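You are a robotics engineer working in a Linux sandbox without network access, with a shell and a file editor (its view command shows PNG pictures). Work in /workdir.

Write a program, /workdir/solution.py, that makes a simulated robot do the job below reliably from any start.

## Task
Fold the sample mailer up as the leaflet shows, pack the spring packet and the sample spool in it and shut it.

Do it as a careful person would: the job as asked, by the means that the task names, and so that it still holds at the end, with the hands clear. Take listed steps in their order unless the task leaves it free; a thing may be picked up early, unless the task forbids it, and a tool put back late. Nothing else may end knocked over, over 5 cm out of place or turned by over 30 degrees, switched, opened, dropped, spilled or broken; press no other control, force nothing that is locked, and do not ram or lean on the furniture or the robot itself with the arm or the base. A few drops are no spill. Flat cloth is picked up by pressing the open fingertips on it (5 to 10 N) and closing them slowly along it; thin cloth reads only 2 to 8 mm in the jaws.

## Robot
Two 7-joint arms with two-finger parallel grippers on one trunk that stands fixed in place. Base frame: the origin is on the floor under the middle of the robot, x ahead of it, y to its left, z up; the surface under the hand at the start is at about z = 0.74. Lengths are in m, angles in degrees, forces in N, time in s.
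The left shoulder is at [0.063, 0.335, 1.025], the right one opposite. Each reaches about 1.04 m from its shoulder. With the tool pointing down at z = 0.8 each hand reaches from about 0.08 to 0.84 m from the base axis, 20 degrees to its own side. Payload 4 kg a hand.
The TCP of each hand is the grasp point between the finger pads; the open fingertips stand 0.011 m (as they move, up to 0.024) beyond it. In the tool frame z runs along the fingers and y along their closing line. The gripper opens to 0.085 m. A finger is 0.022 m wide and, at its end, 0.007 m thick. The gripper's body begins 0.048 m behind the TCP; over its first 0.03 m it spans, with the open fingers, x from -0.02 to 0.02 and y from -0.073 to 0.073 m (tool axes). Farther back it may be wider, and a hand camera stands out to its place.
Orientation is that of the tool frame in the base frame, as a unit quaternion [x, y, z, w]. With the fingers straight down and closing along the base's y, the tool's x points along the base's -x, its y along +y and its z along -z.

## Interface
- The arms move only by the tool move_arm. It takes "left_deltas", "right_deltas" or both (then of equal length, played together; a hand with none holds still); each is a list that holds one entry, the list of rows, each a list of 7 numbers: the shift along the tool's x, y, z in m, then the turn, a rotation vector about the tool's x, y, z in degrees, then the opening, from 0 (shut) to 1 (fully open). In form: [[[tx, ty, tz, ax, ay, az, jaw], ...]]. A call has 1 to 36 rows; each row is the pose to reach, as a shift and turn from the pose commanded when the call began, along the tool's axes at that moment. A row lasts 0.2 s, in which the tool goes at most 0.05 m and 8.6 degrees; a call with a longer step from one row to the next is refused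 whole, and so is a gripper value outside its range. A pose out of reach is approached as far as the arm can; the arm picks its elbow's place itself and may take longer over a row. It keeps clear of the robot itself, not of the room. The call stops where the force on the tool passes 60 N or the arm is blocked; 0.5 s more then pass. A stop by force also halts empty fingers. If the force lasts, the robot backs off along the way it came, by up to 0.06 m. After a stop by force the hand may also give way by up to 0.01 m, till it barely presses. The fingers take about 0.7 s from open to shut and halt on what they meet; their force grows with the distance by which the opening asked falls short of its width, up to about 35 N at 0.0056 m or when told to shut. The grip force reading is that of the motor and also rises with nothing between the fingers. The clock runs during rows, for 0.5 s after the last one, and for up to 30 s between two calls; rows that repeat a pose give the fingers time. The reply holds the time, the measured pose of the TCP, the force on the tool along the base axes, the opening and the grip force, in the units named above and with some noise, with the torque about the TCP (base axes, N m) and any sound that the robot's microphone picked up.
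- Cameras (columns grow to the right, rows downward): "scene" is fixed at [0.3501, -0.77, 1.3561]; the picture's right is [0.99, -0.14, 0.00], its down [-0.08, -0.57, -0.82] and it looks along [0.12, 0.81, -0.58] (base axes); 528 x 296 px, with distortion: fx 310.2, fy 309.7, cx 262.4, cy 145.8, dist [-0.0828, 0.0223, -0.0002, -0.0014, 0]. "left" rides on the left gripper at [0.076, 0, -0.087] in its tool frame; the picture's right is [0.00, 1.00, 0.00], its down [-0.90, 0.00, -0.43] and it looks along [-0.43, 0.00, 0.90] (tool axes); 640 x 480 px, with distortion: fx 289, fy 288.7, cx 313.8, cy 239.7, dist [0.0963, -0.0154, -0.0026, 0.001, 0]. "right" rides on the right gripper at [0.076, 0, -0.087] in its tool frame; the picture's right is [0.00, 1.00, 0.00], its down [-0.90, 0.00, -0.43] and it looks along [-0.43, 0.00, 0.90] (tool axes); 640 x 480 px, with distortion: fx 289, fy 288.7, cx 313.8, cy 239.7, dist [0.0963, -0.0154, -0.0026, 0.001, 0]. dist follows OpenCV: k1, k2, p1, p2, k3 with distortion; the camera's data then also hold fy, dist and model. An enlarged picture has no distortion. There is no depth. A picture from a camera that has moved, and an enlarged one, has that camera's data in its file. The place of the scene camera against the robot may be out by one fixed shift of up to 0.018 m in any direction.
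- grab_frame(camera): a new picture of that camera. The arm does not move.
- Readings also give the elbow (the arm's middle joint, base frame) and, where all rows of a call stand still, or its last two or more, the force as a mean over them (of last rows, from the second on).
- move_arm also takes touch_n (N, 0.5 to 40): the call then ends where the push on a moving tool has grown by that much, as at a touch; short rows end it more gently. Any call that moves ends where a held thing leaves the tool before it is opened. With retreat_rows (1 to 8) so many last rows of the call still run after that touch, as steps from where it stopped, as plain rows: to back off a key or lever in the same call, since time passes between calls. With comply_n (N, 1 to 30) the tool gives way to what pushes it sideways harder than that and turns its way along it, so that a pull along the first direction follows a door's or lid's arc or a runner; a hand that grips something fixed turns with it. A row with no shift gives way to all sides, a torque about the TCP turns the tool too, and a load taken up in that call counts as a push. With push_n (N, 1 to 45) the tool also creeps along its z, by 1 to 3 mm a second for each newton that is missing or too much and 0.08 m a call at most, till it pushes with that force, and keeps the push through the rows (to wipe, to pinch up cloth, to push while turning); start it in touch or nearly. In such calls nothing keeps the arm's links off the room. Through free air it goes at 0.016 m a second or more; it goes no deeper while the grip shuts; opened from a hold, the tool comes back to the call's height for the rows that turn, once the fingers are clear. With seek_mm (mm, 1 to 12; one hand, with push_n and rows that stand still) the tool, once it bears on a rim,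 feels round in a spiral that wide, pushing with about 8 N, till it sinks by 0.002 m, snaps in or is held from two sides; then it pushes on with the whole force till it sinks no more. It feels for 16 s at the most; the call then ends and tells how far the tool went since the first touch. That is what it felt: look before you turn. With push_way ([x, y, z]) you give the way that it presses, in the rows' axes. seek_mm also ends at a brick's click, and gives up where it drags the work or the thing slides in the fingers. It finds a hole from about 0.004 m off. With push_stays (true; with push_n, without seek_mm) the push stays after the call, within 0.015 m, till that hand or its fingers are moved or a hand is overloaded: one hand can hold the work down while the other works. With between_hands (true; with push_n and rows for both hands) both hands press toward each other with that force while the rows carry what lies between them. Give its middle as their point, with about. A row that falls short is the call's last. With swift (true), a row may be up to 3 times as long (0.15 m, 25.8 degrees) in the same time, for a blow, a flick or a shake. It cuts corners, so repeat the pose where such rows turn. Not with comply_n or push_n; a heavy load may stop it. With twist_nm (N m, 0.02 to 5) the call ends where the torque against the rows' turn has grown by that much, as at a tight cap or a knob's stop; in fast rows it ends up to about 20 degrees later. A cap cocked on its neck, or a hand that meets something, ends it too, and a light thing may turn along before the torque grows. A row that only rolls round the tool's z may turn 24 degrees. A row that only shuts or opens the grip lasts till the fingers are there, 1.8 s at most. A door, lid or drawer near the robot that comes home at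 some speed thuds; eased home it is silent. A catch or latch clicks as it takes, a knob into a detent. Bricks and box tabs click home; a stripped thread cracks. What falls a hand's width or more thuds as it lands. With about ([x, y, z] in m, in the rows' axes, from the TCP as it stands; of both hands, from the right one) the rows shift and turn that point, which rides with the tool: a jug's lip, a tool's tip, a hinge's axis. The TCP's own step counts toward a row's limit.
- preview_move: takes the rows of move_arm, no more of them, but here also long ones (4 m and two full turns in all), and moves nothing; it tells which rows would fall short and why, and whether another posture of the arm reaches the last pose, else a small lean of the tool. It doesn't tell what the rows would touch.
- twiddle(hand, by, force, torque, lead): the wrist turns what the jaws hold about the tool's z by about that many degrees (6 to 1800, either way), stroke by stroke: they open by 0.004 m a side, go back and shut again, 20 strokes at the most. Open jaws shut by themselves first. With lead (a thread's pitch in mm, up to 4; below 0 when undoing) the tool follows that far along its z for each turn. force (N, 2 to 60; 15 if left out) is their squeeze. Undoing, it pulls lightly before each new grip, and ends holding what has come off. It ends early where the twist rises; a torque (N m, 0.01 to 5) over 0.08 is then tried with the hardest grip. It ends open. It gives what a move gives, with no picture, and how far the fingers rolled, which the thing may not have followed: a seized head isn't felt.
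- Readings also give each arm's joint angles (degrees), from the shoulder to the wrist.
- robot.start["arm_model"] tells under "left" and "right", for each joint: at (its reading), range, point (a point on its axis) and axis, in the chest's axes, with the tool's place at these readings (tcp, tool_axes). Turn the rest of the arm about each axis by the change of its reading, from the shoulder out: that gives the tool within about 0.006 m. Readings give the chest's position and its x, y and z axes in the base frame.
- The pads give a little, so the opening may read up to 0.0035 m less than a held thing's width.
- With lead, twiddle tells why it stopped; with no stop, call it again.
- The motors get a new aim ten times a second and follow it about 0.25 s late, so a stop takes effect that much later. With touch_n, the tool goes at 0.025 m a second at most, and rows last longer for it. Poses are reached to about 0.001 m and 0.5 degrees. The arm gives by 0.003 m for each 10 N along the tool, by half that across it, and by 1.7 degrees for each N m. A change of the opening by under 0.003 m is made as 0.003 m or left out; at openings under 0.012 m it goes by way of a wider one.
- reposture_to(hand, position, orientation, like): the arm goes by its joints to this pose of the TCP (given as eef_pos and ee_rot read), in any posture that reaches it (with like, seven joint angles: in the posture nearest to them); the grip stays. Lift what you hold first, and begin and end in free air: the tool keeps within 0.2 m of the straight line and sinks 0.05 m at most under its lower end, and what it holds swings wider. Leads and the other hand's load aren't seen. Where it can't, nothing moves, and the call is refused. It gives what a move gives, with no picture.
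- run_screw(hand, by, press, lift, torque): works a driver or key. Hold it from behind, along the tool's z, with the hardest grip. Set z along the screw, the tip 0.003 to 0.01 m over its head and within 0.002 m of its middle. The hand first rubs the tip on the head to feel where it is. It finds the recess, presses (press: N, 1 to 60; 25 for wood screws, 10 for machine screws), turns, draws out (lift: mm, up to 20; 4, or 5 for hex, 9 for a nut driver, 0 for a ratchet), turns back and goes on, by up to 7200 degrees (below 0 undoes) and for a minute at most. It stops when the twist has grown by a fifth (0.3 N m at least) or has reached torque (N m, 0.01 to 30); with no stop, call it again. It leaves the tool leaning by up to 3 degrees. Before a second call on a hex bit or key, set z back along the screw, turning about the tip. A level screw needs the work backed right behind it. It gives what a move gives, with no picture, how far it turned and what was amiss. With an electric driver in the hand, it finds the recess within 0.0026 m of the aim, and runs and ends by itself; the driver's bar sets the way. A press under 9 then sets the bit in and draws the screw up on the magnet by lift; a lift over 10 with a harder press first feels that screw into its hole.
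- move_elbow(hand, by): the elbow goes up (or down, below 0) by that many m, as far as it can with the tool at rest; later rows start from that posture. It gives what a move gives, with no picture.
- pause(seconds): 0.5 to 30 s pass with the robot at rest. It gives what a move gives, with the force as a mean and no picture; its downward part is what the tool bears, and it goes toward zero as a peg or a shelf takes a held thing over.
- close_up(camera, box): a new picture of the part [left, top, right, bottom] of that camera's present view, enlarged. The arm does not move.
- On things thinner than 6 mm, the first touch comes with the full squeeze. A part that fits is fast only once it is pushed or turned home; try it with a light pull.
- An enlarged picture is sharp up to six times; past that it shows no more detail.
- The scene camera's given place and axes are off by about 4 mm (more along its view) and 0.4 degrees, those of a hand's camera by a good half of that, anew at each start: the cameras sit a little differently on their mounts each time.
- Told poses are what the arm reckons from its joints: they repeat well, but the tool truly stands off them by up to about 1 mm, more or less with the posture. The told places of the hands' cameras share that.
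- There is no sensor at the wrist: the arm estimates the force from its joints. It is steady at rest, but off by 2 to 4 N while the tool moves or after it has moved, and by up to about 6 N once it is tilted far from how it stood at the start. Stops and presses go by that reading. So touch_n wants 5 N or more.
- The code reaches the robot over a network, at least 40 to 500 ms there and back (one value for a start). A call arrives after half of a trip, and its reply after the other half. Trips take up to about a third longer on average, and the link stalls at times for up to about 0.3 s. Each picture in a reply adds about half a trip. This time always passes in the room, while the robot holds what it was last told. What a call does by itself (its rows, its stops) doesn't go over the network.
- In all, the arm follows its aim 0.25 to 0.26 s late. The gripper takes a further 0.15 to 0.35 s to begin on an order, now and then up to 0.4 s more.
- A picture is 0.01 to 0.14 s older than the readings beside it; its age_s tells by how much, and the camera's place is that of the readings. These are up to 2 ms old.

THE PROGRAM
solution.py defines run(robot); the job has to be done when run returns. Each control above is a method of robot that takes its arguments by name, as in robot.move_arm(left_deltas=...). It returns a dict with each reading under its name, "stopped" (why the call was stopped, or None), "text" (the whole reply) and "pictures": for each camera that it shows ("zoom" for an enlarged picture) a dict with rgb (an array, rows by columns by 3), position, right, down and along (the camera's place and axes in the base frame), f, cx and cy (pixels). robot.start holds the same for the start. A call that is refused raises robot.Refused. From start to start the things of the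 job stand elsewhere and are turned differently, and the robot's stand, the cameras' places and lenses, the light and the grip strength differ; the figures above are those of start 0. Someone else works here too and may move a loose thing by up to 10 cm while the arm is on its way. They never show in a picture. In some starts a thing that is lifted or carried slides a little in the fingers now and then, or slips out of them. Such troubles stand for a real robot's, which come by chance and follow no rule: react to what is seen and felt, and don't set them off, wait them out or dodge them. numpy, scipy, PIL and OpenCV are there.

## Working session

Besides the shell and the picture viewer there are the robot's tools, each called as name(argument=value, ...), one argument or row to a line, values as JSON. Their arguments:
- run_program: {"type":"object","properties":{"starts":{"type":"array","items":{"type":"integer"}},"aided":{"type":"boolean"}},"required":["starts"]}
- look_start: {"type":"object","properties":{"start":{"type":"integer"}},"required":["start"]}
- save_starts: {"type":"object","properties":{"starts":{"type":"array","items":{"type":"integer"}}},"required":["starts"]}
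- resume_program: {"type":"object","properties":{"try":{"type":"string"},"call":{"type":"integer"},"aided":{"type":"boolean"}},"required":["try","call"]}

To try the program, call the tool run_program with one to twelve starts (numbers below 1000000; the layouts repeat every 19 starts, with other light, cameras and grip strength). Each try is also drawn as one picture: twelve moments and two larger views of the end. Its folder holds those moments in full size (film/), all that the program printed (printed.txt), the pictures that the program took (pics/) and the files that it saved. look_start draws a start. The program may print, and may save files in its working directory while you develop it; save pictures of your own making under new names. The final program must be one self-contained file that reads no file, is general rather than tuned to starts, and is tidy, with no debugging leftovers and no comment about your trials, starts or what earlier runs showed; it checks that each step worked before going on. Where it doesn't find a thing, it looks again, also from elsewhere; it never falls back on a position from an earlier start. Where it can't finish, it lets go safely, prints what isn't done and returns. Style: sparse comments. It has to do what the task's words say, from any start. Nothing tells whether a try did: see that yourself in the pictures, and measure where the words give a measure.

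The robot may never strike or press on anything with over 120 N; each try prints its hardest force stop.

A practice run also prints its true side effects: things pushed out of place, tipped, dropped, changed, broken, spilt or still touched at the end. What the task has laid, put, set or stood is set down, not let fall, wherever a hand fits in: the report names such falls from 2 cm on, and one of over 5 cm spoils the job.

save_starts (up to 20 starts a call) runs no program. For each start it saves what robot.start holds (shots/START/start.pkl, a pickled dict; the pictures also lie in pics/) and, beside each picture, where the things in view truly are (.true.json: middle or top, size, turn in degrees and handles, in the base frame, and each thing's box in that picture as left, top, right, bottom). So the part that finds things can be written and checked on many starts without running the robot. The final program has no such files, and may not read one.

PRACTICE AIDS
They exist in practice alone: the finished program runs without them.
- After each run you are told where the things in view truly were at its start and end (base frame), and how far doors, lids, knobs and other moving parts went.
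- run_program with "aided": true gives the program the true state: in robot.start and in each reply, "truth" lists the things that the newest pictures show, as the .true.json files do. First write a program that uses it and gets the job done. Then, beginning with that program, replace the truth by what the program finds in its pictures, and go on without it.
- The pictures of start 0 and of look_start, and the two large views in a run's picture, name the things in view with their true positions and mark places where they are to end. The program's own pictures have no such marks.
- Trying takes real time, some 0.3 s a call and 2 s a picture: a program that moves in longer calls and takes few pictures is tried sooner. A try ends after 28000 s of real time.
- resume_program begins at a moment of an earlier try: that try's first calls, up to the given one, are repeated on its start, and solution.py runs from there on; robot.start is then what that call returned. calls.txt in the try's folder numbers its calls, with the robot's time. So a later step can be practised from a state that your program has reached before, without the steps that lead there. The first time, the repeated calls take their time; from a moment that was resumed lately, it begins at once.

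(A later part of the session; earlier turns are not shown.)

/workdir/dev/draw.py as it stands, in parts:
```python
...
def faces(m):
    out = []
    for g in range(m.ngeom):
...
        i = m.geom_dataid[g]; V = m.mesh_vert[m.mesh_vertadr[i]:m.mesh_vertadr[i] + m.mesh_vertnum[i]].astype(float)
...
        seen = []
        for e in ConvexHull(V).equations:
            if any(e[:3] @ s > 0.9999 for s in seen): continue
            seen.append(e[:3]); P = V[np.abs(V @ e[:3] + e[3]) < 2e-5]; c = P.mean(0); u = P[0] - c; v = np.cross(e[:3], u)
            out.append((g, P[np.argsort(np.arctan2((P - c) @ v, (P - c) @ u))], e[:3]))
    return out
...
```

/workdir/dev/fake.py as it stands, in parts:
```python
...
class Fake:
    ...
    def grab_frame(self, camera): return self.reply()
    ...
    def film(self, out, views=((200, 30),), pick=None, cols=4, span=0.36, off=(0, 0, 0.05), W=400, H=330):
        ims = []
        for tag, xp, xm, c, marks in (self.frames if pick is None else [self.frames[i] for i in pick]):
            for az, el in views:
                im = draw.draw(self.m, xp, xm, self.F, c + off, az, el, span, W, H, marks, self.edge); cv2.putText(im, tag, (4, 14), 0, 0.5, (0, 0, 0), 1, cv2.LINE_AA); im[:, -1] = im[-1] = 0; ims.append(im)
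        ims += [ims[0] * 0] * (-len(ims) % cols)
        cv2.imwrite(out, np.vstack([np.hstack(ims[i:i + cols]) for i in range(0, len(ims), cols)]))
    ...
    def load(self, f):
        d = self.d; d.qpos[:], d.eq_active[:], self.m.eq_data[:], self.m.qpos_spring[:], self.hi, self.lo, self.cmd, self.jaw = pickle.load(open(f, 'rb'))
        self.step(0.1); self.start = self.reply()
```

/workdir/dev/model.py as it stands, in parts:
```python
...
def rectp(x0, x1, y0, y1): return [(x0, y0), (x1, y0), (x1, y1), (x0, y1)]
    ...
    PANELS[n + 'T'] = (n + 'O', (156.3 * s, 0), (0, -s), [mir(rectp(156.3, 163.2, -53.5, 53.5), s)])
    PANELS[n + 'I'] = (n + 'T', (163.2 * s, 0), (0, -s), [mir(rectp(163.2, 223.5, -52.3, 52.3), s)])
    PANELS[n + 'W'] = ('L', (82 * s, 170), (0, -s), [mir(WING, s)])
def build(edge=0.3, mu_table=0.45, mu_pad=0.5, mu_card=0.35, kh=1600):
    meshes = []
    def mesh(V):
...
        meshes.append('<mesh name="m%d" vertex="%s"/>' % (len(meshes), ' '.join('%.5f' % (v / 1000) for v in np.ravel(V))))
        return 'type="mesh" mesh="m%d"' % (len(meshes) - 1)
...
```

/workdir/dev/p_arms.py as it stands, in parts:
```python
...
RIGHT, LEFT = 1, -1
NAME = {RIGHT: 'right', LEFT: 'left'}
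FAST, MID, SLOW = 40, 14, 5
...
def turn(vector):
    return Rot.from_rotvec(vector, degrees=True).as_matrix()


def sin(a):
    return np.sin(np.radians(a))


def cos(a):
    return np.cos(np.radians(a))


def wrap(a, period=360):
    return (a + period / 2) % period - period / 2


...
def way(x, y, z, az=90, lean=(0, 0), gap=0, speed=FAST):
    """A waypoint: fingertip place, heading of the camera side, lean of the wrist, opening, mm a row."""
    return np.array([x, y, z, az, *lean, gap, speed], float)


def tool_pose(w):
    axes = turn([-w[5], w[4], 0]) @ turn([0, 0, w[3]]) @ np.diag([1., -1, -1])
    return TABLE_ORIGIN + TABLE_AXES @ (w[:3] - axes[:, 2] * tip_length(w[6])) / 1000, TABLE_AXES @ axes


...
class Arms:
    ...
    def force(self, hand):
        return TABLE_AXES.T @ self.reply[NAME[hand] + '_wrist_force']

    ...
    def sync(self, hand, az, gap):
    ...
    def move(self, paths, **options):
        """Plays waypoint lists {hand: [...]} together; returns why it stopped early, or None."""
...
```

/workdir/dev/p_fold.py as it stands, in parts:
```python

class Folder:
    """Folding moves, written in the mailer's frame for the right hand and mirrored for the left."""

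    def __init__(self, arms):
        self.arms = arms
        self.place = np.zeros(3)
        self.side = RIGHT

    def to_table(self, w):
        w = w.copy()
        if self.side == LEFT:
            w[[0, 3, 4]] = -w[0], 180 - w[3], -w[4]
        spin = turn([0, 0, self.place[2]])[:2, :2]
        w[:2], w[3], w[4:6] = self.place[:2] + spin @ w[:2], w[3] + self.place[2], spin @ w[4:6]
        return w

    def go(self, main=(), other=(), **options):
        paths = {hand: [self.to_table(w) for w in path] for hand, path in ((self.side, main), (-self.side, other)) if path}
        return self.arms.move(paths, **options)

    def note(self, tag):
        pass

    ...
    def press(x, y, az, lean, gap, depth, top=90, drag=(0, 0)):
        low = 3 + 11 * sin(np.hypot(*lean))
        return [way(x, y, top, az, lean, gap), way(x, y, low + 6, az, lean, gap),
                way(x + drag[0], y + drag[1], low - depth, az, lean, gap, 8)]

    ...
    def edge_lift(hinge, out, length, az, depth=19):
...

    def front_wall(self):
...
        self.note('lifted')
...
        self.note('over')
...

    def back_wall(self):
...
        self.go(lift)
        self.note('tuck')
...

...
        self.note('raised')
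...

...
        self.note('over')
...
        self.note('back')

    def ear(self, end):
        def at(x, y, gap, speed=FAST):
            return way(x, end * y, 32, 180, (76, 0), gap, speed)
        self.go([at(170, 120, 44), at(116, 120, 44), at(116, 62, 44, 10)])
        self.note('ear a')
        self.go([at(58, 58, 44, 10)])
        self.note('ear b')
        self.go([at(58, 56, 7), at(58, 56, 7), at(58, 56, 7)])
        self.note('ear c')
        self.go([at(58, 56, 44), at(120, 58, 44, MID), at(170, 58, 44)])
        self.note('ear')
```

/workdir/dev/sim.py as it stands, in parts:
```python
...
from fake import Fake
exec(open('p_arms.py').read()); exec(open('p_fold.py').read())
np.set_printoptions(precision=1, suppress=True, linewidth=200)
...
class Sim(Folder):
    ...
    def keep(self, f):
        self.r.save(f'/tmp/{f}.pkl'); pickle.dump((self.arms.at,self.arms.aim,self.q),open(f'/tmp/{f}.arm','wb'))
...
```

View /tmp/f.png

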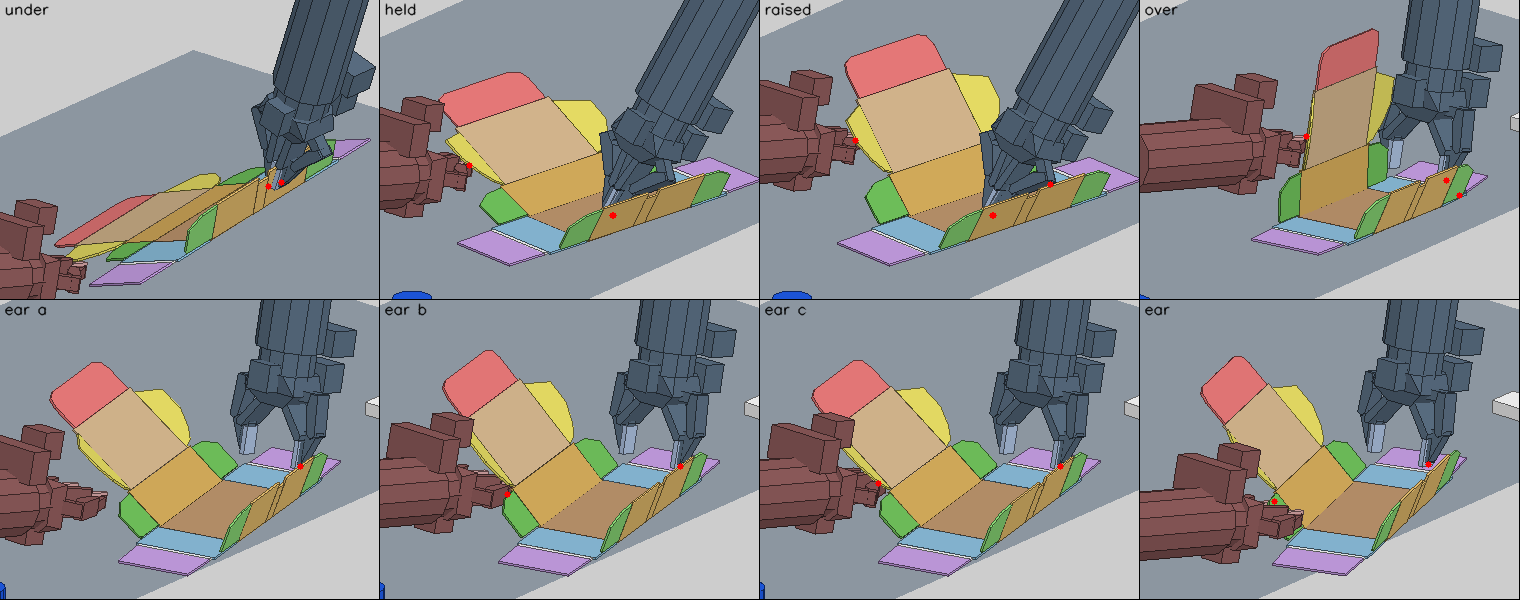

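```bash
cd /workdir/dev
python3 - <<'EOF'
s=open('model.py').read()
s=s.replace('''    def mesh(V):
''','''    def mesh(V):
        V = np.array(V, float); lo, hi = V.min(0), V.max(0)
        if len(V) == 8 and ((V == lo) | (V == hi)).all():
            return 'type="box" pos="%f %f %f" size="%f %f %f"' % (*((lo + hi) / 2000), *((hi - lo) / 2000))
''').replace("[(163.2, -53.5), (223.5, -51), (223.5, 51), (163.2, 53.5)]","rectp(163.2, 223.5, -52.3, 52.3)")
open('model.py','w').write(s)
s=open('draw.py').read()
s=s.replace('''        if m.geom_type[g] != mujoco.mjtGeom.mjGEOM_MESH: continue
        i = m.geom_dataid[g]; V = m.mesh_vert[m.mesh_vertadr[i]:m.mesh_vertadr[i] + m.mesh_vertnum[i]].astype(float)
''','''        if g == 0: continue
        i = m.geom_dataid[g]; V = m.mesh_vert[m.mesh_vertadr[i]:m.mesh_vertadr[i] + m.mesh_vertnum[i]].astype(float)
        if i < 0: V = np.array([(x, y, z) for x in (-1, 1) for y in (-1, 1) for z in (-1, 1)]) * m.geom_size[g]
''')
open('draw.py','w').write(s)
s=open('p_fold.py').read()
a=s.index("    def front_wall"); b=s.index("    def ear(")
s=s[:a]+'''    def front_wall(self):
        ready, lift = self.edge_lift((-30, -56.5), (0, -1), 63, 270)
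        self.go(self.press(-30, 22, 90, (0, 22), 50, 28, drag=(4, -6)), ready)
        self.go(other=lift)
        self.note('lifted')
        self.go(other=[way(-30, y, z, 270, (0, -18), speed=v)
                       for y, z, v in ((-132, 5, MID), (-110, 18, 8), (-72, 34, MID), (-45, 40, MID), (-25, 31, SLOW))])
        self.note('over')
        self.go(other=[way(-30, -70, 50, 270, (0, -18), speed=MID), way(-30, -110, 85, 270, (0, -18))])

    def back_wall(self):
        ready, lift = self.edge_lift((0, 229.2), (0, 1), 57, 90, 16)
        self.go([way(-30, 22, 40, 90, (0, 22), 50, MID)] + ready)
        self.go(other=self.press(0, 0, 270, (0, -15), 50, 26, drag=(4, 6)))
        self.go(lift)
        self.note('tuck')
        self.go([way(0, 315, 45, 90), way(0, 262, 45, 180, gap=70), way(0, 262, 2, 180, gap=70, speed=MID),
                 way(0, 247, 4, 180, gap=70, speed=8), way(0, 232, 20, 180, gap=70, speed=8),
                 way(0, 229, 27, 180, gap=20), way(0, 229, 27, 180), way(0, 229, 27, 180)])
        self.note('pinched')

        def swing(angle, gap=0):
            return way(0, 56.5 + 174.5 * cos(angle), 27 + 174.5 * sin(angle), 180, gap=gap, speed=25)
        self.go([swing(a) for a in (10, 20, 30, 40, 50, 60, 70, 80, 70, 60, 50, 42)])
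        self.note('raised')
        self.go(other=[way(0, 0, 30, 270, (0, -15), 50, MID), way(0, 0, 75, 270, (0, -15), 50)] + self.press(-192, 0, 180, (-8, 0), 70, 20, 75))

        def shove(angle):
            return way(0, 56.5 - 30 + 192 * cos(angle), 192 * sin(angle), 180, gap=60, speed=20)
        self.go([swing(a) for a in (50, 60, 70, 80)] + [swing(84, 20)] + [shove(a) for a in (90, 105, 120, 135, 147)])
        self.note('over')
        self.go([shove(a) for a in (130, 110, 90, 70, 58)] + [shove(58) + [0, 0, 80, 0, 0, 0, 0, 0]])
        self.note('back')

'''+s[b:]
s=s.replace("def go(self, work=(), hold=(), **options)","def go(self, main=(), other=(), **options)").replace("((self.side, work), (-self.side, hold))","((self.side, main), (-self.side, other))")
open('p_fold.py','w').write(s)
EOF
cat > t2.py <<'EOF'
exec(open('sim.py').read())
S=Sim(box=(0.43,0.045,180)); S.front_wall(); S.back_wall(); S.keep('walls'); S.r.film('/tmp/f.png',views=((195,15),),pick=[1,3,4,5],span=0.55,off=(0,-0.07,0.1),cols=4,W=380,H=300)
EOF
python3 t2.py
```

```text
lifted t=10 F=28 off [ 1.5 -0.4 -0.1] tilt 0 peak 47 hands 57 arms 158  
      now base/R.a_pad:24 base/R.b_pad:21 | was L.b_pad/table:1 F/L.a_pad:15 F/L.b_pad:15
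over t=14 F=139 lfe=-2 rfe=-2 off [ 1.4 -0.5 -0.1] tilt 0 peak 46 hands 24 arms 180  
      now base/lfe:8 base/rfe:8 base/R.a_pad:23 base/R.b_pad:22 F/L.a_pad:3 F/L.b_pad:3 lO/lfe:3 rO/rfe:3 | was 
tuck t=28 F=71 B=2 L=6 K=-28 off [-0.6 -1.1  0. ] tilt 0 peak 46 hands 30 arms 192  
      now base/L.a_pad:20 base/L.b_pad:22 | was base/R.a_pad:23 base/R.b_pad:22 F/L.b_pad:4 R.b_pad/table:1 K/R.a_pad:19 K/R.b_pad:16
pinched t=34 F=71 B=3 L=6 K=-28 off [-0.3 -1.2  0. ] tilt 0 peak 43 hands 177 arms 220  
      now base/L.a_pad:20 base/L.b_pad:22 | was L/R.b_pad:8
raised t=39 F=71 B=3 L=6 K=-28 off [-0.1 -1.3  0. ] tilt 0 peak 42 hands 49 arms 152  
      now base/L.a_pad:21 base/L.b_pad:21 | was 
over t=50 F=71 B=3 L=6 K=-28 off [-0.1 -1.2  0. ] tilt 0 peak 32 hands 85 arms -47  
      now lI/L.a_pad:16 lI/L.b_pad:16 | was base/L.a_pad:11 base/L.b_pad:11
back t=55 F=71 B=3 L=6 K=-28 off [-0.1 -1.2  0. ] tilt 0 peak 32 hands 85 arms -33  
      now lI/L.a_pad:16 lI/L.b_pad:16 | was 
```

```bash
cd /workdir/dev && cat > ed.py <<'EOF'
"""usage: python3 ed.py file < text ; replaces (or appends) the methods/functions given in text"""
import sys,re
f=sys.argv[1]; s=open(f).read(); new=sys.stdin.read()
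ind=re.match(r'\n*( *)',new).group(1)
blocks=re.split(r'\n\n+(?=%s(?:def |@|class ))'%ind,new.strip('\n'))
for b in blocks:
    name=re.search(r'(?:def|class) (\w+)',b).group(1)
    m=re.search(r'^(%s@\w+\n)?%s(def|class) %s\b.*\n((%s .*|)\n)*'%(ind,ind,name,ind),s+'\n',re.M)
    gap='\n\n' if ind else '\n\n\n'
    s=s[:m.start()]+b+gap+s[m.end():] if m else s.rstrip('\n')+gap+b+'\n'
open(f,'w').write(s.rstrip('\n')+'\n')
EOF
python3 ed.py p_fold.py <<'EOF'
    def back_wall(self):
        ready, lift = self.edge_lift((0, 229.2), (0, 1), 57, 90)
        self.go([way(-30, 22, 40, 90, (0, 22), 50, MID)] + ready)
        self.go(other=[way(0, 0, 90, 270, (0, -18), 50)] + self.press(0, 165, 270, (0, -20), 50, 28, 50, drag=(4, 6)))
        self.go(lift)
        self.note('tuck')
        self.go([way(0, 315, 45, 90), way(0, 262, 45, 180, gap=70), way(0, 262, 2, 180, gap=70, speed=MID),
                 way(0, 247, 4, 180, gap=70, speed=8), way(0, 232, 20, 180, gap=70, speed=8),
                 way(0, 229, 27, 180, gap=20), way(0, 229, 27, 180), way(0, 229, 27, 180)])
        self.note('pinched')
        self.go(other=[way(0, 165, 25, 270, (0, -20), 50, MID)] + self.press(0, 0, 270, (0, -15), 50, 18, 25))

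        def swing(angle, gap=0, up=0):
            return way(0, 56.5 + 174.5 * cos(angle), 27 + up + 174.5 * sin(angle), 180, gap=gap, speed=25)
        self.go([swing(a) for a in (10, 20, 30, 40, 50, 60, 70, 80, 70, 60, 50, 42)])
        self.note('raised')
        self.go(other=[way(0, 0, 30, 270, (0, -15), 50, MID), way(0, 0, 75, 270, (0, -15), 50)] + self.press(-192, 0, 180, (-8, 0), 70, 20, 75))

        def shove(angle, s, lean, off=10):
            return way(-20, 56.5 + s * cos(angle) + off * sin(angle), s * sin(angle) - off * cos(angle), 180, (0, lean), speed=16)
        self.go([swing(42, 60), swing(42, 60, 40), way(0, 290, 185, 180, (0, 25)), way(-20, 280, 65, 180, (0, 55)),
                 shove(28, 150, 55), shove(50, 135, 55), shove(70, 115, 50), shove(90, 95, 45), shove(115, 85, 40, 7), shove(130, 80, 35, 5), shove(144, 80, 35, 4)])
        self.note('over')
        self.go([shove(120, 85, 40), shove(90, 95, 45), shove(50, 120, 55)])
        self.note('back')
EOF
python3 t2.py
```

```text
lifted t=10 F=28 off [ 1.5 -0.4 -0.1] tilt 0 peak 47 hands 57 arms 158  
      now base/R.a_pad:24 base/R.b_pad:21 | was L.b_pad/table:1 F/L.a_pad:15 F/L.b_pad:15
over t=14 F=139 lfe=-2 rfe=-2 off [ 1.4 -0.5 -0.1] tilt 0 peak 46 hands 24 arms 180  
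      now base/lfe:8 base/rfe:8 base/R.a_pad:23 base/R.b_pad:22 F/L.a_pad:3 F/L.b_pad:3 lO/lfe:3 rO/rfe:3 | was 
tuck t=28 F=71 K=29 off [-0.6 -1.3  0. ] tilt 0 peak 49 hands 30 arms 129  
      now L/L.a_pad:22 L/L.b_pad:24 | was base/R.a_pad:23 base/R.b_pad:22 F/L.b_pad:4 R.b_pad/table:1 K/R.a_pad:20 K/R.b_pad:17
pinched t=35 F=71 K=88 off [-0.4 -1.4  0. ] tilt 0 peak 46 hands -0 arms 88  
      now L/L.a_pad:21 L/L.b_pad:22 K/R.a_pad:35 K/R.b_pad:30 L.box/R.b_driver:3 | was L.box/R.b_driver:8
raised t=43 F=71 B=41 L=1 K=46 off [-0.7 -1.4 -0. ] tilt 0 peak 30 hands -0 arms 84  
      now base/L.a_pad:15 base/L.b_pad:15 K/R.a_pad:32 K/R.b_pad:37 | was L/L.a_pad:11 L/L.b_pad:11 L.box/R.b_driver:11
over t=57 F=71 B=141 lbe=-3 rbe=-3 L=7 K=44 off [ 2.9 -1.3 -0.2] tilt 0 peak 32 hands 44 arms 172  
      now base/lbe:29 base/rbe:29 L/R.a_pad:6 lO/lbe:6 rO/rbe:6 lI/L.a_pad:16 lI/L.b_pad:16 | was base/L.a_pad:7 base/L.b_pad:7 K/R.a_pad:34 K/R.b_pad:37 L/R.b_finger:3 L/R.b_pad:3
back t=60 F=71 B=69 K=43 off [ 2.7 -1.3 -0.2] tilt 0 peak 32 hands 48 arms 198  
      now lI/L.a_pad:16 lI/L.b_pad:16 | was L/R.b_pad:2 L/R.a_pad:1
```

```bash
cd /workdir/dev && sed -i 's/self.press(0, 165, 270, (0, -20), 50, 28, 50, drag=(4, 6))/self.press(0, 145, 270, (0, -28), 50, 28, 50, drag=(4, 6))/; s/way(0, 165, 25, 270, (0, -20), 50, MID)/way(0, 145, 25, 270, (0, -28), 50, MID)/' p_fold.py && python3 ed.py p_fold.py <<'EOF'
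    def turn_box(self):
        def on_front(s, gap):
            return way(-40, -56.5 - s * sin(15), 1.4 + s * cos(15), 180, (0, -15), gap, 25)
        self.go([way(-20, 260, 130, 180, (0, 40))],
                [way(-192, 0, 30, 180, (-8, 0), 70, MID), way(-170, -20, 90, 180, (0, 0), 70), on_front(90, 70), on_front(35, 70), on_front(35, 0), on_front(35, 0)])
        begin, path = self.place.copy(), []
        for k in range(1, 13):
            self.place = begin + (WORK - begin) * k / 12
            path.append(self.to_table(on_front(35, 0)))
        self.arms.move({-self.side: path})
        self.go(other=[on_front(35, 40), on_front(80, 40)] + self.press(-20, 0, 180, (-30, 0), 30, 16, 80))
        self.note('turned')

    def ear(self, end):
        def at(x, y, gap, speed=FAST):
            return way(x, end * y, 30, 180, (76, 0), gap, speed)
        self.go([at(175, 120, 44), at(116, 120, 44), at(116, 62, 44, 10)])
        self.note('ear a')
        self.go([at(58, 58, 44, 10)])
        self.note('ear b')
        self.go([at(58, 56, 7), at(58, 56, 7), at(58, 56, 7)])
        self.note('ear c')
        self.go([at(58, 56, 44), at(120, 58, 44, MID), at(175, 58, 44)])
        self.note('ear')
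EOF
sed -i 's/^class Folder:/WORK = np.array([0., 470, 0])\n\n\nclass Folder:/' p_fold.py
python3 t2.py | grep -A1 'pinched\|raised'; cat > t3.py <<'EOF'
exec(open('sim.py').read())
S=Sim('walls'); S.turn_box(); S.ear(1); S.ear(-1); S.r.film('/tmp/f.png',views=((215,40),),pick=[1,2,3,4],span=0.36,off=(0,-0.04,0.06),cols=4,W=380,H=300)
EOF
python3 t3.py
```

```text
pinched t=34 F=71 K=89 off [-0.2 -1.5  0. ] tilt 0 peak 46 hands 19 arms 152  
      now L/L.a_pad:22 L/L.b_pad:23 K/R.a_pad:34 K/R.b_pad:35 | was 
raised t=43 F=71 B=41 L=2 K=47 off [-1.2 -1.4 -0. ] tilt 0 peak 30 hands 22 arms 148  
      now base/L.a_pad:15 base/L.b_pad:15 K/R.a_pad:32 K/R.b_pad:36 | was L/L.a_pad:14 L/L.b_pad:14
turned t=14 F=71 B=68 K=44 off [ 0.1  0.3 -0.1] tilt 0 peak 32 hands 999 arms 388  
      now base/L.a_pad:13 base/L.b_pad:13 | was lI/L.a_pad:16 lI/L.b_pad:16 F/L.a_pad:35 F/L.b_pad:34
ear a t=19 F=71 B=82 rbe=52 K=44 off [ 0.1  0.3 -0.1] tilt 0 peak 26 hands 999 arms 536  
      now base/L.a_pad:13 base/L.b_pad:14 rbe/R.b_pad:2 | was rbe/R.b_finger:1
ear b t=20 F=71 B=74 rbe=112 K=44 off [-22.8  -3.5   1.3] tilt 0 peak 35 hands 999 arms 498  
      now base/L.a_pad:14 base/L.b_pad:12 rbe/R.b_pad:2 rI/R.box:1 | was rI/R.box:23
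ear c t=22 F=71 B=82 rbe=155 L=-7 K=44 off [-22.6  -3.6   1.2] tilt 0 peak 29 hands 999 arms 500  
      now base/L.a_pad:3 base/L.b_pad:21 B/R.a_pad:15 L/L.a_coupler:5 rbe/R.b_pad:13 | was base/L.a_pad:14
ear t=24 F=71 B=69 rbe=80 K=44 off [-22.4  -3.5   1.2] tilt 0 peak 28 hands 999 arms 498  
      now base/L.a_pad:14 base/L.b_pad:12 | was rI/R.box:1 rbe/R.b_pad:1
ear a t=27 F=88 B=69 rfe=30 rbe=80 K=44 off [-22.1  -3.5   1.2] tilt 0 peak 28 hands 999 arms 554  
      now base/L.a_pad:14 base/L.b_pad:13 rfe/R.a_pad:1 | was rfe/R.a_finger:1
ear b t=29 F=74 B=69 rfe=72 rbe=80 rI=1 K=44 off [-33.4  -0.5  -0.1] tilt 0 peak 32 hands 999 arms 498  
      now base/L.a_pad:13 base/L.b_pad:14 rfe/R.a_pad:2 rI/R.box:21 | was rfe/R.a_pad:4
ear c t=30 F=68 B=69 rfe=67 rbe=80 K=44 off [-33.6  -0.5  -0.1] tilt 0 peak 29 hands 999 arms 500  
      now base/L.a_pad:13 base/L.b_pad:14 rfe/R.a_pad:3 rI/R.box:17 | was 
ear t=33 F=71 B=69 rfe=45 rbe=80 K=44 off [-33.4  -0.5  -0.1] tilt 0 peak 28 hands 999 arms 498  
      now base/L.a_pad:13 base/L.b_pad:14 | was rfe/R.a_pad:4
```

```bash
cd /workdir/dev && python3 ed.py p_fold.py <<'EOF'
    def turn_box(self):
        def on_front(s, gap, lean):
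            return way(-40, -56.5 - s * sin(lean), 1.4 + s * cos(lean), 180, (0, -lean), gap, 30)
        self.go([way(-20, 260, 130, 180, (0, 40))],
                [way(-192, 0, 30, 180, (-8, 0), 70, MID), way(-170, -20, 90, 180, (0, 0), 70), on_front(90, 70, 18), on_front(35, 70, 18),
                 on_front(35, 10, 0), on_front(35, 0, 0), on_front(35, 0, 0)])
        begin, path = self.place.copy(), []
        for k in range(1, 13):
            self.place = begin + (WORK - begin) * k / 12
            path.append(self.to_table(on_front(35, 0, 0)))
        self.arms.move({-self.side: path})
        self.note('turned')

    def ear(self, end):
        def at(x, y, gap, speed=FAST):
            return way(x, end * y, 32, 180, (70, 0), gap, speed)
        self.go([at(175, 120, 44), at(116, 120, 44), at(116, 58, 44, 10), at(67, 57, 44, 10), at(67, 56, 7), at(67, 56, 7), at(67, 56, 7)])
        self.note('ear c')
        return [at(67, 56, 44), at(120, 58, 44, MID), at(175, 58, 44)]

    def ears(self):
        self.go(self.ear(1))
        leave = self.ear(-1)
        self.side = -self.side
        self.go([way(40, -56.5, 36, 0, gap=40), way(40, -56.5, 90, 0, gap=40), way(230, -40, 90, 90, (30, 0), 44), way(200, 100, 50, 180, (70, 0), 44)])
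        self.go(self.ear(1))
        self.go(self.ear(-1))
        self.side = -self.side
        self.go(other=[way(-200, 0, 110, 90, (-30, 0), 40), way(-100, -5, 100, 180, (-15, 0), 40)] + self.press(-10, -5, 180, (-15, 0), 40, 26, drag=(4, -4)))
        self.go(leave + [way(240, -30, 70, 90, (30, 0))])
        self.note('ears')

    def side_wall(self):
        ready, lift = self.edge_lift((160, 0), (1, 0), 63.5, 180, 15)
        self.go(ready + lift)
        self.note('lifted')

        def at(x, z, lean, gap=0, speed=MID):
            return way(x + gap / 2 * cos(lean), 0, z - gap / 2 * sin(lean), 270, (lean, 0), gap, speed)
        self.go([at(245, 20, 20, speed=FAST), at(232, 8, 40), at(208, 12, 40)] + [at(98 + 108 * cos(a), 108 * sin(a), 40) for a in (20, 40, 60, 80)])
        self.note('up')
        self.go([at(75, 98, 35, 44)])
        self.note('up')
        self.go([at(62, 76, 30, 44, 8)])
        self.note('flat')
        self.go([at(62, 55, 20, 44, 8)])
        self.note('down')
        self.go([at(70, 32, 0, 30, 8)])
        self.note('down')
EOF
cat > t3.py <<'EOF'
exec(open('sim.py').read())
S=Sim('walls'); S.turn_box(); S.ears(); S.keep('ears'); S.r.frames=[]; S.side_wall(); S.r.film('/tmp/f.png',views=((190,20),),pick=[1,2,3,4,5],span=0.26,off=(0,-0.07,0.07),cols=5,W=310,H=280)
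EOF
python3 t3.py
```

```text
turned t=10 F=89 B=68 K=44 off [-0.4  0.3 -0.1] tilt 0 peak 32 hands 999 arms 376  
      now F/L.a_pad:34 F/L.b_pad:34 | was lI/L.a_pad:16 lI/L.b_pad:16
ear c t=17 F=90 B=88 rbe=174 K=44 off [-2.1 -0.3  0.2] tilt 0 peak 6 hands 999 arms 384  
      now F/L.a_pad:33 F/L.b_pad:34 B/R.a_pad:4 rbe/R.b_pad:3 | was rbe/R.b_finger:3 rbe/R.b_pad:6
ear c t=24 F=89 B=69 rfe=175 rbe=91 K=44 off [-1.5 -0.  -0. ] tilt 0 peak 5 hands 999 arms 379  
      now F/L.a_pad:34 F/L.b_pad:34 F/R.b_pad:3 rfe/R.a_pad:3 | was B/R.a_pad:4 rbe/R.b_pad:3 rfe/R.a_finger:2
ear c t=35 F=90 B=92 rfe=170 lbe=17 rbe=91 K=44 off [-11.2 -17.9  12. ] tilt 0 peak 8 hands 999 arms 380  
      now base/rbe:1 F/R.a_pad:2 F/R.b_pad:12 rfe/R.a_pad:8 lbe/L.a_coupler:2 | was lbe/L.a_finger:7 F/R.a_pad:6
ear c t=43 F=89 B=69 lfe=11 rfe=180 lbe=4 rbe=91 K=44 off [ 10.3  15.6 -11.4] tilt 1 peak 3 hands 999 arms 663  
      now F/R.a_pad:4 F/R.b_pad:6 L.b_coupler/lfe:1 rfe/R.a_pad:6 rfe/R.b_pad:4 | was F/R.a_pad:8 F/R.b_pad:18 rfe/R.a_pad:12 lbe/L.a_coupler:2 B/L.a_coupler:2 B/L.a_finger:2 L.b_finger/lfe:2 L.b_coupler/lfe:3
ears t=59 F=71 B=69 lfe=3 rfe=94 lbe=4 rbe=91 K=44 off [-3.9  0.8  0.9] tilt 0 peak 43 hands 68 arms 402  
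      now base/L.a_pad:19 base/L.b_pad:23 | was F/R.a_pad:8 F/R.b_pad:9 L.b_coupler/lfe:2 rfe/R.a_pad:7 rfe/R.b_pad:4 L.b_finger/lfe:1 F/L.b_coupler:3
lifted t=68 F=71 B=69 lfe=3 rfe=94 lbe=4 rbe=91 rT=1 rI=20 K=44 off [-4.1  0.6  1. ] tilt 0 peak 43 hands 132 arms 206  
      now base/L.a_pad:20 base/L.b_pad:22 | was rI/R.a_pad:10 rI/R.b_pad:10
up t=74 F=71 B=69 lfe=3 rfe=94 lbe=4 rbe=91 rO=57 rT=10 rI=38 K=44 off [-4.1  0.5  1. ] tilt 0 peak 42 hands 999 arms 254  
      now base/L.a_pad:21 base/L.b_pad:22 rI/R.b_pad:2 | was rI/R.a_finger:13
up t=76 F=71 B=69 lfe=3 rfe=94 lbe=4 rbe=91 rO=78 rT=14 rI=45 K=44 off [-4.1  0.5  1. ] tilt 0 peak 42 hands 51 arms 284  
      now base/L.a_pad:21 base/L.b_pad:22 rI/R.a_pad:2 | was 
flat t=77 F=71 B=69 lfe=3 rfe=94 lbe=4 rbe=91 rO=81 rT=32 rI=46 K=44 off [-4.1  0.4  1. ] tilt 0 peak 42 hands 38 arms 247  
      now base/L.a_pad:21 base/L.b_pad:21 rO/R.b_pad:12 rI/R.a_pad:3 | was rT/R.b_pad:3
down t=78 F=72 B=70 lfe=3 rfe=108 lbe=4 rbe=107 rO=81 rT=46 rI=61 K=44 off [-4.1  0.4  1. ] tilt 0 peak 42 hands 27 arms 199  
      now base/L.a_pad:21 base/L.b_pad:21 rI/rfe:3 rI/rbe:22 rI/R.a_pad:17 | was rO/R.b_pad:32
down t=79 F=75 B=73 lfe=3 rfe=121 lbe=4 rbe=120 rO=90 rT=15 rI=94 K=44 off [-3.9  0.4  1. ] tilt 0 peak 48 hands -0 arms 94  
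      now base/L.a_pad:22 base/L.b_pad:21 rI/rfe:29 rI/rbe:73 rO/R.b_pad:16 rI/R.a_pad:59 L.box/R.a_coupler:2 | was 
```

View /tmp/f.png

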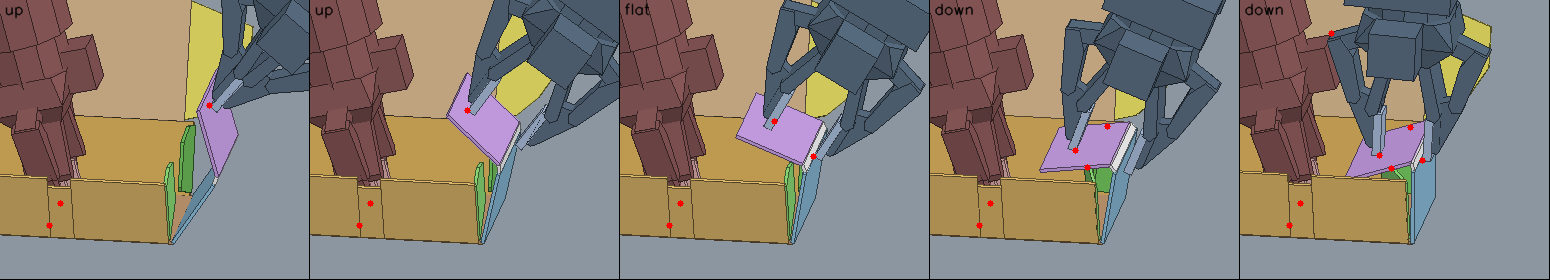

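```bash
cd /workdir/dev && python3 ed.py p_fold.py <<'EOF'
    def ear(self, end):
        def at(x, y, gap, speed=FAST):
            return way(x, end * y, 32, 180, (70, 0), gap, speed)
        self.go([at(175, 120, 44), at(116, 120, 44), at(116, 58, 44, 10), at(67, 57, 44, 10), at(67, 56, 12), at(67, 56, 12), at(67, 56, 12)])
        self.note('ear c')
        self.go([at(67, 56, 44), at(120, 58, 44, MID), at(175, 58, 44)])

    def ears(self):
        self.ear(1)
        self.ear(-1)
        self.side = -self.side
        self.go(other=[way(-170, -70, 100, 90, (-30, 0), 44), way(-50, -56.5, 90, 180, (-25, 0), 44), way(-50, -56.5, 40, 180, (-25, 0), 44),
                       way(-50, -56.5, 40, 180, (-25, 0), 0)],
                main=[way(40, -56.5, 36, 0, gap=50), way(40, -56.5, 90, 0, gap=50), way(230, -40, 90, 90, (30, 0), 44), way(200, 100, 50, 180, (70, 0), 44)])
        self.ear(1)
        self.ear(-1)
        self.note('ears')

    def raise_side(self):
        ready, lift = self.edge_lift((160, 0), (1, 0), 63.5, 180, 15)
        self.go(ready + lift)
        self.note('lifted')

        def at(x, z, lean, speed=MID):
            return way(x, 0, z, 270, (lean, 0), 0, speed)
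        self.go([at(245, 20, 20, FAST), at(232, 9, 40), at(212, 14, 40)] + [at(98 + 108 * cos(a), 108 * sin(a), 40) for a in (20, 40, 60, 80)]
                + [at(52, 98, 35)])
        self.note('up')
        self.go([at(120, 100, 35), at(185, 75, 35)])
        self.note('rest')

    def square_walls(self):
        def at(x, z, gap, speed=FAST):
            return way(x, 0, z, 0, (-84, 0), gap, speed)
        self.go(other=[at(-170, 95, 58), at(-76, 90, 58), at(-76, 75, 58, 8), at(-76, 66, 44, 2), at(-76, 54, 16, 1.5), at(-76, 49, 16, 2)])
        self.note('squared')

    def roll(self):
        def at(x, z, lean, gap, speed=8):
            return way(x - gap / 2 * cos(lean), 0, z + gap / 2 * sin(lean), 270, (lean, 0), gap, speed)
        self.go([at(150, 90, 35, 0, MID), at(115, 100, 35, 0, MID), at(135, 68, 40, 56, MID), at(94, 52, 40, 56)])
        self.note('flat')
        self.go([at(94, 46, 25, 44, 4)])
        self.note('down')
        self.go([at(94, 36, 10, 36, 4)])
        self.note('down')
        self.go([at(94.5, 27, 0, 22, 4)])
        self.note('down')
        self.go([at(94.5, 25, 0, 8, 1)])
        self.note('shut')
EOF
cat > t3.py <<'EOF'
exec(open('sim.py').read())
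S=Sim('walls'); S.quiet=True; S.turn_box(); S.ears(); S.quiet=False
S.go(other=[way(-50, -56.5, 40, 180, (-25, 0), 50),way(-50, -56.5, 90, 180, (-25, 0), 50)]+S.press(-10, -5, 180, (-15, 0), 40, 26, drag=(4, -4)))
S.go([way(260,-20,70,180,(30,0))]); S.raise_side(); S.keep('raised')
EOF
cat > t4.py <<'EOF'
exec(open('sim.py').read())
S=Sim('raised'); S.side=LEFT
S.go(other=[way(-10,-5,90,180,(-15,0),40),way(-150,-20,110,90,(-40,0),58)])
S.square_walls(); S.roll(); S.keep('one')
S.r.film('/tmp/f.png',views=((170,25),),span=0.33,off=(0,0.0,0.06),cols=3,W=420,H=280)
EOF
python3 t3.py; python3 t4.py
```

```text
lifted t=60 F=71 B=69 lfe=86 rfe=86 lbe=85 rbe=85 lI=23 K=44 off [1.  7.7 0.8] tilt 0 peak 43 hands 134 arms 206  
      now base/R.a_pad:22 base/R.b_pad:20 | was lI/L.a_pad:16 lI/L.b_pad:16 F/L.a_pad:35 F/L.b_pad:36 rbe/R.b_finger:3 rbe/R.b_pad:6 B/R.a_pad:3 rfe/R.a_finger:2 rfe/R.a_pad:4 F/R.b_pad:36 F/R.a_pad:36 lbe/L.a_finger:3 lbe/L.a_pad:5 B/L.b_pad:3 L.b_finger/lfe:2 L.b_pad/lfe:5
up t=67 F=71 B=69 lfe=96 rfe=86 lbe=95 rbe=85 lO=92 lT=10 lI=42 K=44 off [0.9 7.6 0.8] tilt 0 peak 42 hands 32 arms 247  
      now base/R.a_pad:22 base/R.b_pad:21 lI/L.b_pad:1 | was lI/L.b_finger:10 lI/L.a_pad:2
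rest t=70 F=71 B=69 lfe=86 rfe=86 lbe=85 rbe=85 lO=44 lI=23 K=44 off [0.8 7.5 0.8] tilt 0 peak 42 hands 40 arms 261  
      now base/R.a_pad:21 base/R.b_pad:21 | was lI/L.b_pad:2 lI/L.a_pad:3
squared t=12 F=88 B=87 lfe=86 rfe=83 lbe=85 rbe=82 lO=44 lI=23 K=44 off [-0.1  0.   0. ] tilt 0 peak 42 hands 999 arms 375  
      now rfe/R.b_finger:12 rbe/R.a_finger:12 | was base/R.a_pad:21 base/R.b_pad:21 rbe/R.a_pad:6 rfe/R.b_pad:5
flat t=16 F=88 B=87 lfe=90 rfe=84 lbe=90 rbe=82 lO=90 lT=20 lI=47 K=44 off [-0.1  0.   0. ] tilt 0 peak 22 hands 999 arms 636  
      now lO/lfe:1 rfe/R.b_finger:12 lO/lbe:1 rbe/R.a_finger:12 lO/L.a_pad:1 lI/L.b_pad:2 | was 
down t=17 F=88 B=87 lfe=90 rfe=84 lbe=90 rbe=83 lO=90 lT=50 lI=47 K=44 off [-0.1  0.   0. ] tilt 0 peak 22 hands 999 arms 583  
      now lO/lfe:1 rfe/R.b_finger:12 lO/lbe:1 rbe/R.a_finger:12 lO/L.a_pad:2 lI/L.b_pad:3 | was 
down t=19 F=88 B=87 lfe=90 rfe=85 lbe=90 rbe=83 lO=90 lT=83 lI=48 K=44 off [-0.1  0.   0. ] tilt 0 peak 22 hands 999 arms 515  
      now rfe/R.b_finger:12 rbe/R.a_finger:12 lO/L.a_pad:3 lI/L.b_pad:3 | was 
down t=20 F=87 B=86 lfe=90 rfe=85 lbe=90 rbe=83 lO=90 lT=106 lI=56 L=-3 K=42 off [-0.  0.  0.] tilt 0 peak 22 hands 999 arms 468  
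      now lT/lfe:1 rfe/R.b_finger:11 lT/lbe:2 rbe/R.a_finger:13 lO/L.a_pad:4 lI/L.b_pad:3 | was lO/L.a_pad:7
shut t=22 F=87 B=86 lfe=89 rfe=86 lbe=89 rbe=84 lO=89 lT=102 lI=79 L=-2 K=42 off [-0.1  0.   0. ] tilt 0 peak 22 hands 999 arms 469 LOCK 
      now base/lI:3 lO/lfe:1 lI/lfe:4 rfe/R.b_finger:11 lI/lbe:2 rbe/R.a_finger:13 lO/L.a_pad:12 lI/L.b_pad:12 | was 
```

```bash
cd /workdir/dev && cat > lay.py <<'EOF'
import json,glob,numpy as np
def layout(i):
    th={}
    for f in glob.glob(f'/workdir/shots/{i}/pics/*true.json'):
        d=json.load(open(f))
        for t in d['things']: th[t['name']]=t
    return th
if __name__=='__main__':
  for i in range(19):
    th=layout(i); m=th['sample mailer']; T=lambda t:(round(-t['centre'][1]*1000),round(t['centre'][0]*1000))
    a=(m['yaw']+90+180)%360-180; c=complex(*T(m)); e=np.exp(1j*np.radians(a)); out=[]
    for d in (153+65j,153-65j):
        p=sorted([c+d*e,c-d*e],key=lambda z:z.real); out.append((round(abs(p[0]-(-335+63j))),round(abs(p[1]-(335+63j)))))
    loc=lambda n:(lambda z:(round(z.real),round(z.imag)))((complex(*T(th[n]))-c)/e) if n in th else None
    print(i,T(m),a,out,'packet',T(th['spring packet']) if 'spring packet' in th else None,loc('spring packet'),'spool',T(th['sample spool']) if 'sample spool' in th else None,loc('sample spool'),m['size'],[n for n in th if 'sample' not in n and 'packet' not in n])
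EOF
python3 lay.py
```

```text
0 (-60, 497) -118.0 [(374, 710), (360, 601)] packet (320, 429) (-118, 367) spool (-337, 400) (216, -199) [0.186, 0.113, 0.003] []
1 (47, 507) 2.0 [(440, 532), (552, 407)] packet (285, 376) (233, -139) spool (-328, 579) (-372, 85) [0.186, 0.113, 0.003] []
2 (114, 361) 11.0 [(373, 400), (439, 270)] packet (376, 561) (295, 146) spool (-118, 584) (-185, 263) [0.186, 0.113, 0.003] []
3 (118, 478) 9.0 [(452, 509), (541, 379)] packet (458, 577) (351, 45) spool (-240, 600) (-335, 177) [0.186, 0.113, 0.003] []
4 (-30, 505) 50.0 [(382, 679), (399, 561)] packet (325, 452) (188, -306) spool (-268, 467) (-182, 158) [0.186, 0.113, 0.003] []
5 (-87, 534) 44.0 [(367, 719), (422, 594)] packet (292, 685) (378, -155) spool (-423, 635) (-172, 306) [0.186, 0.113, 0.003] []
6 (-37, 553) -161.0 [(417, 651), (519, 521)] packet (276, 394) (-244, 252) spool (-221, 344) (242, 138) [0.186, 0.113, 0.003] []
7 (-38, 414) 26.0 [(294, 545), (367, 415)] packet (260, 317) (225, -218) spool (-263, 594) (-123, 260) [0.186, 0.113, 0.003] []
8 (-54, 449) -101.0 [(601, 419), (311, 602)] packet (384, 514) (-147, 418) spool (-213, 596) (-114, -184) [0.186, 0.113, 0.003] ['leaflet']
9 (87, 615) -156.0 [(530, 687), (606, 561)] packet (356, 459) (-182, 252) spool (-83, 446) (224, 85) [0.186, 0.113, 0.003] []
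10 (78, 541) 95.0 [(709, 376), (483, 668)] packet (301, 475) (-85, -216) spool (-301, 587) (79, 374) [0.186, 0.113, 0.003] []
11 (24, 596) -152.0 [(477, 694), (553, 566)] packet (338, 553) (-257, 185) spool (-311, 513) (335, -84) [0.186, 0.113, 0.003] []
12 (39, 528) -122.0 [(460, 685), (440, 583)] packet (348, 513) (-151, 270) spool (-304, 392) (297, -219) [0.186, 0.113, 0.003] []
13 (48, 447) -24.0 [(443, 400), (573, 315)] packet (306, 605) (171, 249) spool (-389, 520) (-429, -111) [0.186, 0.113, 0.003] []
14 (17, 425) -51.0 [(485, 332), (605, 339)] packet (345, 355) (261, 211) spool (-179, 527) (-203, -88) [0.186, 0.113, 0.003] []
15 (39, 563) -118.0 [(491, 723), (465, 627)] packet (279, 698) (-232, 149) spool (-434, 678) (121, -472) [0.186, 0.113, 0.003] []
16 (-63, 523) -5.0 [(424, 565), (552, 457)] packet (360, 529) (421, 43) spool (-317, 418) (-244, -127) [0.186, 0.113, 0.003] []
17 (-39, 588) -101.0 [(736, 497), (437, 720)] packet (233, 689) (-151, 248) spool (-236, 466) (157, -170) [0.186, 0.113, 0.003] []
18 (-1, 528) -116.0 [(442, 711), (413, 611)] packet (351, 454) (-88, 349) spool (-381, 415) (268, -292) [0.186, 0.113, 0.003] []
```

```bash
cd /workdir/dev && python3 ed.py p_fold.py <<'EOF'
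    def home(self, hand):
        position, axes = tool_pose(way(330 * hand, 470, 260, gap=85))
        self.arms.reply = self.arms.robot.reposture_to(
            hand=NAME[hand], position=position.tolist(), orientation=Rot.from_matrix(axes).as_quat().tolist(), like=HOME_JOINTS)
        self.arms.sync(hand, 90, self.arms.at[hand][6])

    def turn_blank(self):
        begin = self.place.copy()
        self.side = RIGHT if wrap(begin[2]) < 0 else LEFT
        goal = np.array([-45. * self.side, 435, -90 * self.side])

        def corner(place, sx, sy, out, z, az, speed):
            x, y, _ = turn([0, 0, place[2]]) @ [sx * (153 + out), sy * (64.5 + out), 0]
            return way(place[0] + x, place[1] + y, z, az + place[2], speed=speed)

        def reach(grip):
            return max(np.hypot(*(corner(begin, h * grip[0], h * grip[1], 0, 0, 0, 0)[:2] - [335 * h, 63])) for h in NAME)
        sx, sy = min(((1, self.side), (-1, self.side)), key=reach)
        middle = (begin[2] + goal[2]) / 2
        az = 90 + wrap(middle - 90, 180) - middle
        self.arms.move({h: [corner(begin, h * sx, h * sy, out, z, az, v) for out, z, v in ((12, 70, FAST), (12, 12, FAST), (12, -0.2, 6), (-0.5, -0.2, 4))] for h in NAME})
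        self.note('caged')
        self.arms.move({h: [corner(begin + (goal - begin) * k / 16, h * sx, h * sy, -0.5, -0.2, az, 25) for k in range(1, 17)] for h in NAME})
        self.note('turned')
        self.arms.move({h: [corner(goal, h * sx, h * sy, out, z, az, v) for out, z, v in ((6, 0.5, 5), (6, 90, FAST))] + [way(200 * h, 435, 120, 90)] for h in NAME})
        self.place = goal
EOF
sed -i 's/^WORK = /HOME_JOINTS = [0, 20, 0, 100, 0, 60, 0]\nWORK = /' p_fold.py
cat > aid.py <<'EOF'

np.set_printoptions(precision=1, suppress=True, linewidth=200)
SHORT = {'front wall':'F','back wall':'B','left front ear':'lfe','right front ear':'rfe','left back ear':'lbe','right back ear':'rbe','left outer wall':'lO','left wall top':'lT','left inner wall':'lI','right outer wall':'rO','right wall top':'rT','right inner wall':'rI','lid':'L','left lid wing':'lW','right lid wing':'rW','tuck flap':'K'}
def things(r): return {t['name']: t for t in r.get('truth', [])}
def true_place(r):
    th = things(r); m = th['sample mailer']; T = lambda p: complex(-p[1], p[0]) * 1000
    P, Q = [0], [T(m['centre'])]
    for k, v in {'front wall':-56.5j,'back wall':56.5j,'left outer wall':-93.3,'right outer wall':93.3}.items():
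        if 'sample mailer '+k in th: P.append(v); Q.append(T(th['sample mailer '+k]['pivot']))
    for s, n in ((1,'right'),(-1,'left')):
        if abs(th.get(f'sample mailer {n} outer wall',{'now':9})['now']) < 2:
            for k, v in (('wall top',156.3),('inner wall',163.2)):
                if f'sample mailer {n} {k}' in th: P.append(s*v); Q.append(T(th[f'sample mailer {n} {k}']['pivot']))
    P, Q = np.array(P), np.array(Q); a = m['yaw'] + 90
    if len(P) > 3: a += np.clip(wrap(np.degrees(np.angle(((Q-Q.mean())*(P-P.mean()).conj()).sum())) - a), -.5, .5)
    c = Q.mean() - P.mean() * np.exp(1j*np.radians(a))
    return np.array([c.real, c.imag, wrap(a)])
class Spy:
    def __init__(self, robot): self.r = robot; self.start = robot.start; self.Refused = robot.Refused
    def __getattr__(self, n):
        def f(**k):
            out = getattr(self.r, n)(**k)
            odd = [l[:230] for l in out['text'].split('\n') if re.search('sound|reach|heard|stopped|limit|short|click|thud', l)]
            if odd: print('   !', out.get('time'), *odd)
            return out
        return f
class Aid(Folder):
    def __init__(self, robot): super().__init__(Arms(Spy(robot)))
    def look(self, *a, **k): self.place = true_place(self.arms.reply)
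    def note(self, tag):
        L = self.arms.reply; th = things(L); I = lambda v: ' '.join(str(int(round(x))) for x in v)
        s = ' '.join(f"{v}={th['sample mailer '+k]['now']:.0f}" for k, v in SHORT.items() if 'sample mailer '+k in th and abs(th['sample mailer '+k]['now']) > 1)
        print(f"{tag} t={L['time']:.0f}", s, *(('off', true_place(L) - self.place, 'tilt', th['sample mailer']['tilt']) if 'sample mailer' in th else ()), 'FL', I(self.arms.force(LEFT)), 'FR', I(self.arms.force(RIGHT)), '| qL', I(L['left_joint angles']), 'qR', I(L['right_joint angles']), 'gaps %.1f %.1f' % (self.arms.gap(LEFT), self.arms.gap(RIGHT)))
    def begin(self):
        self.home(LEFT); self.home(RIGHT); self.look()
        x, y, _ = turn([0,0,self.place[2]]) @ [0,60,0] + self.place
        self.arms.move({RIGHT: [way(x, y-30, 330, 90, (0,-15), 85)]}); self.arms.robot.grab_frame(camera='right')
        self.arms.move({RIGHT: [way(250, 470, 200)]}); self.look(); self.note('seen %d' % len(things(self.arms.reply)))
EOF
cat > e7.py <<'EOF'
def run(robot):
    S = Aid(robot); S.begin(); S.turn_blank(); S.note('free'); S.look(); S.front_wall(); S.look(); S.back_wall(); S.look(); S.turn_box(); S.look(); S.ear(1); S.note('e'); S.ear(-1); S.note('e')
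    print('.'*2500)
EOF
cat p_arms.py p_fold.py aid.py e7.py > ../solution.py
```

```text
(no output)
```

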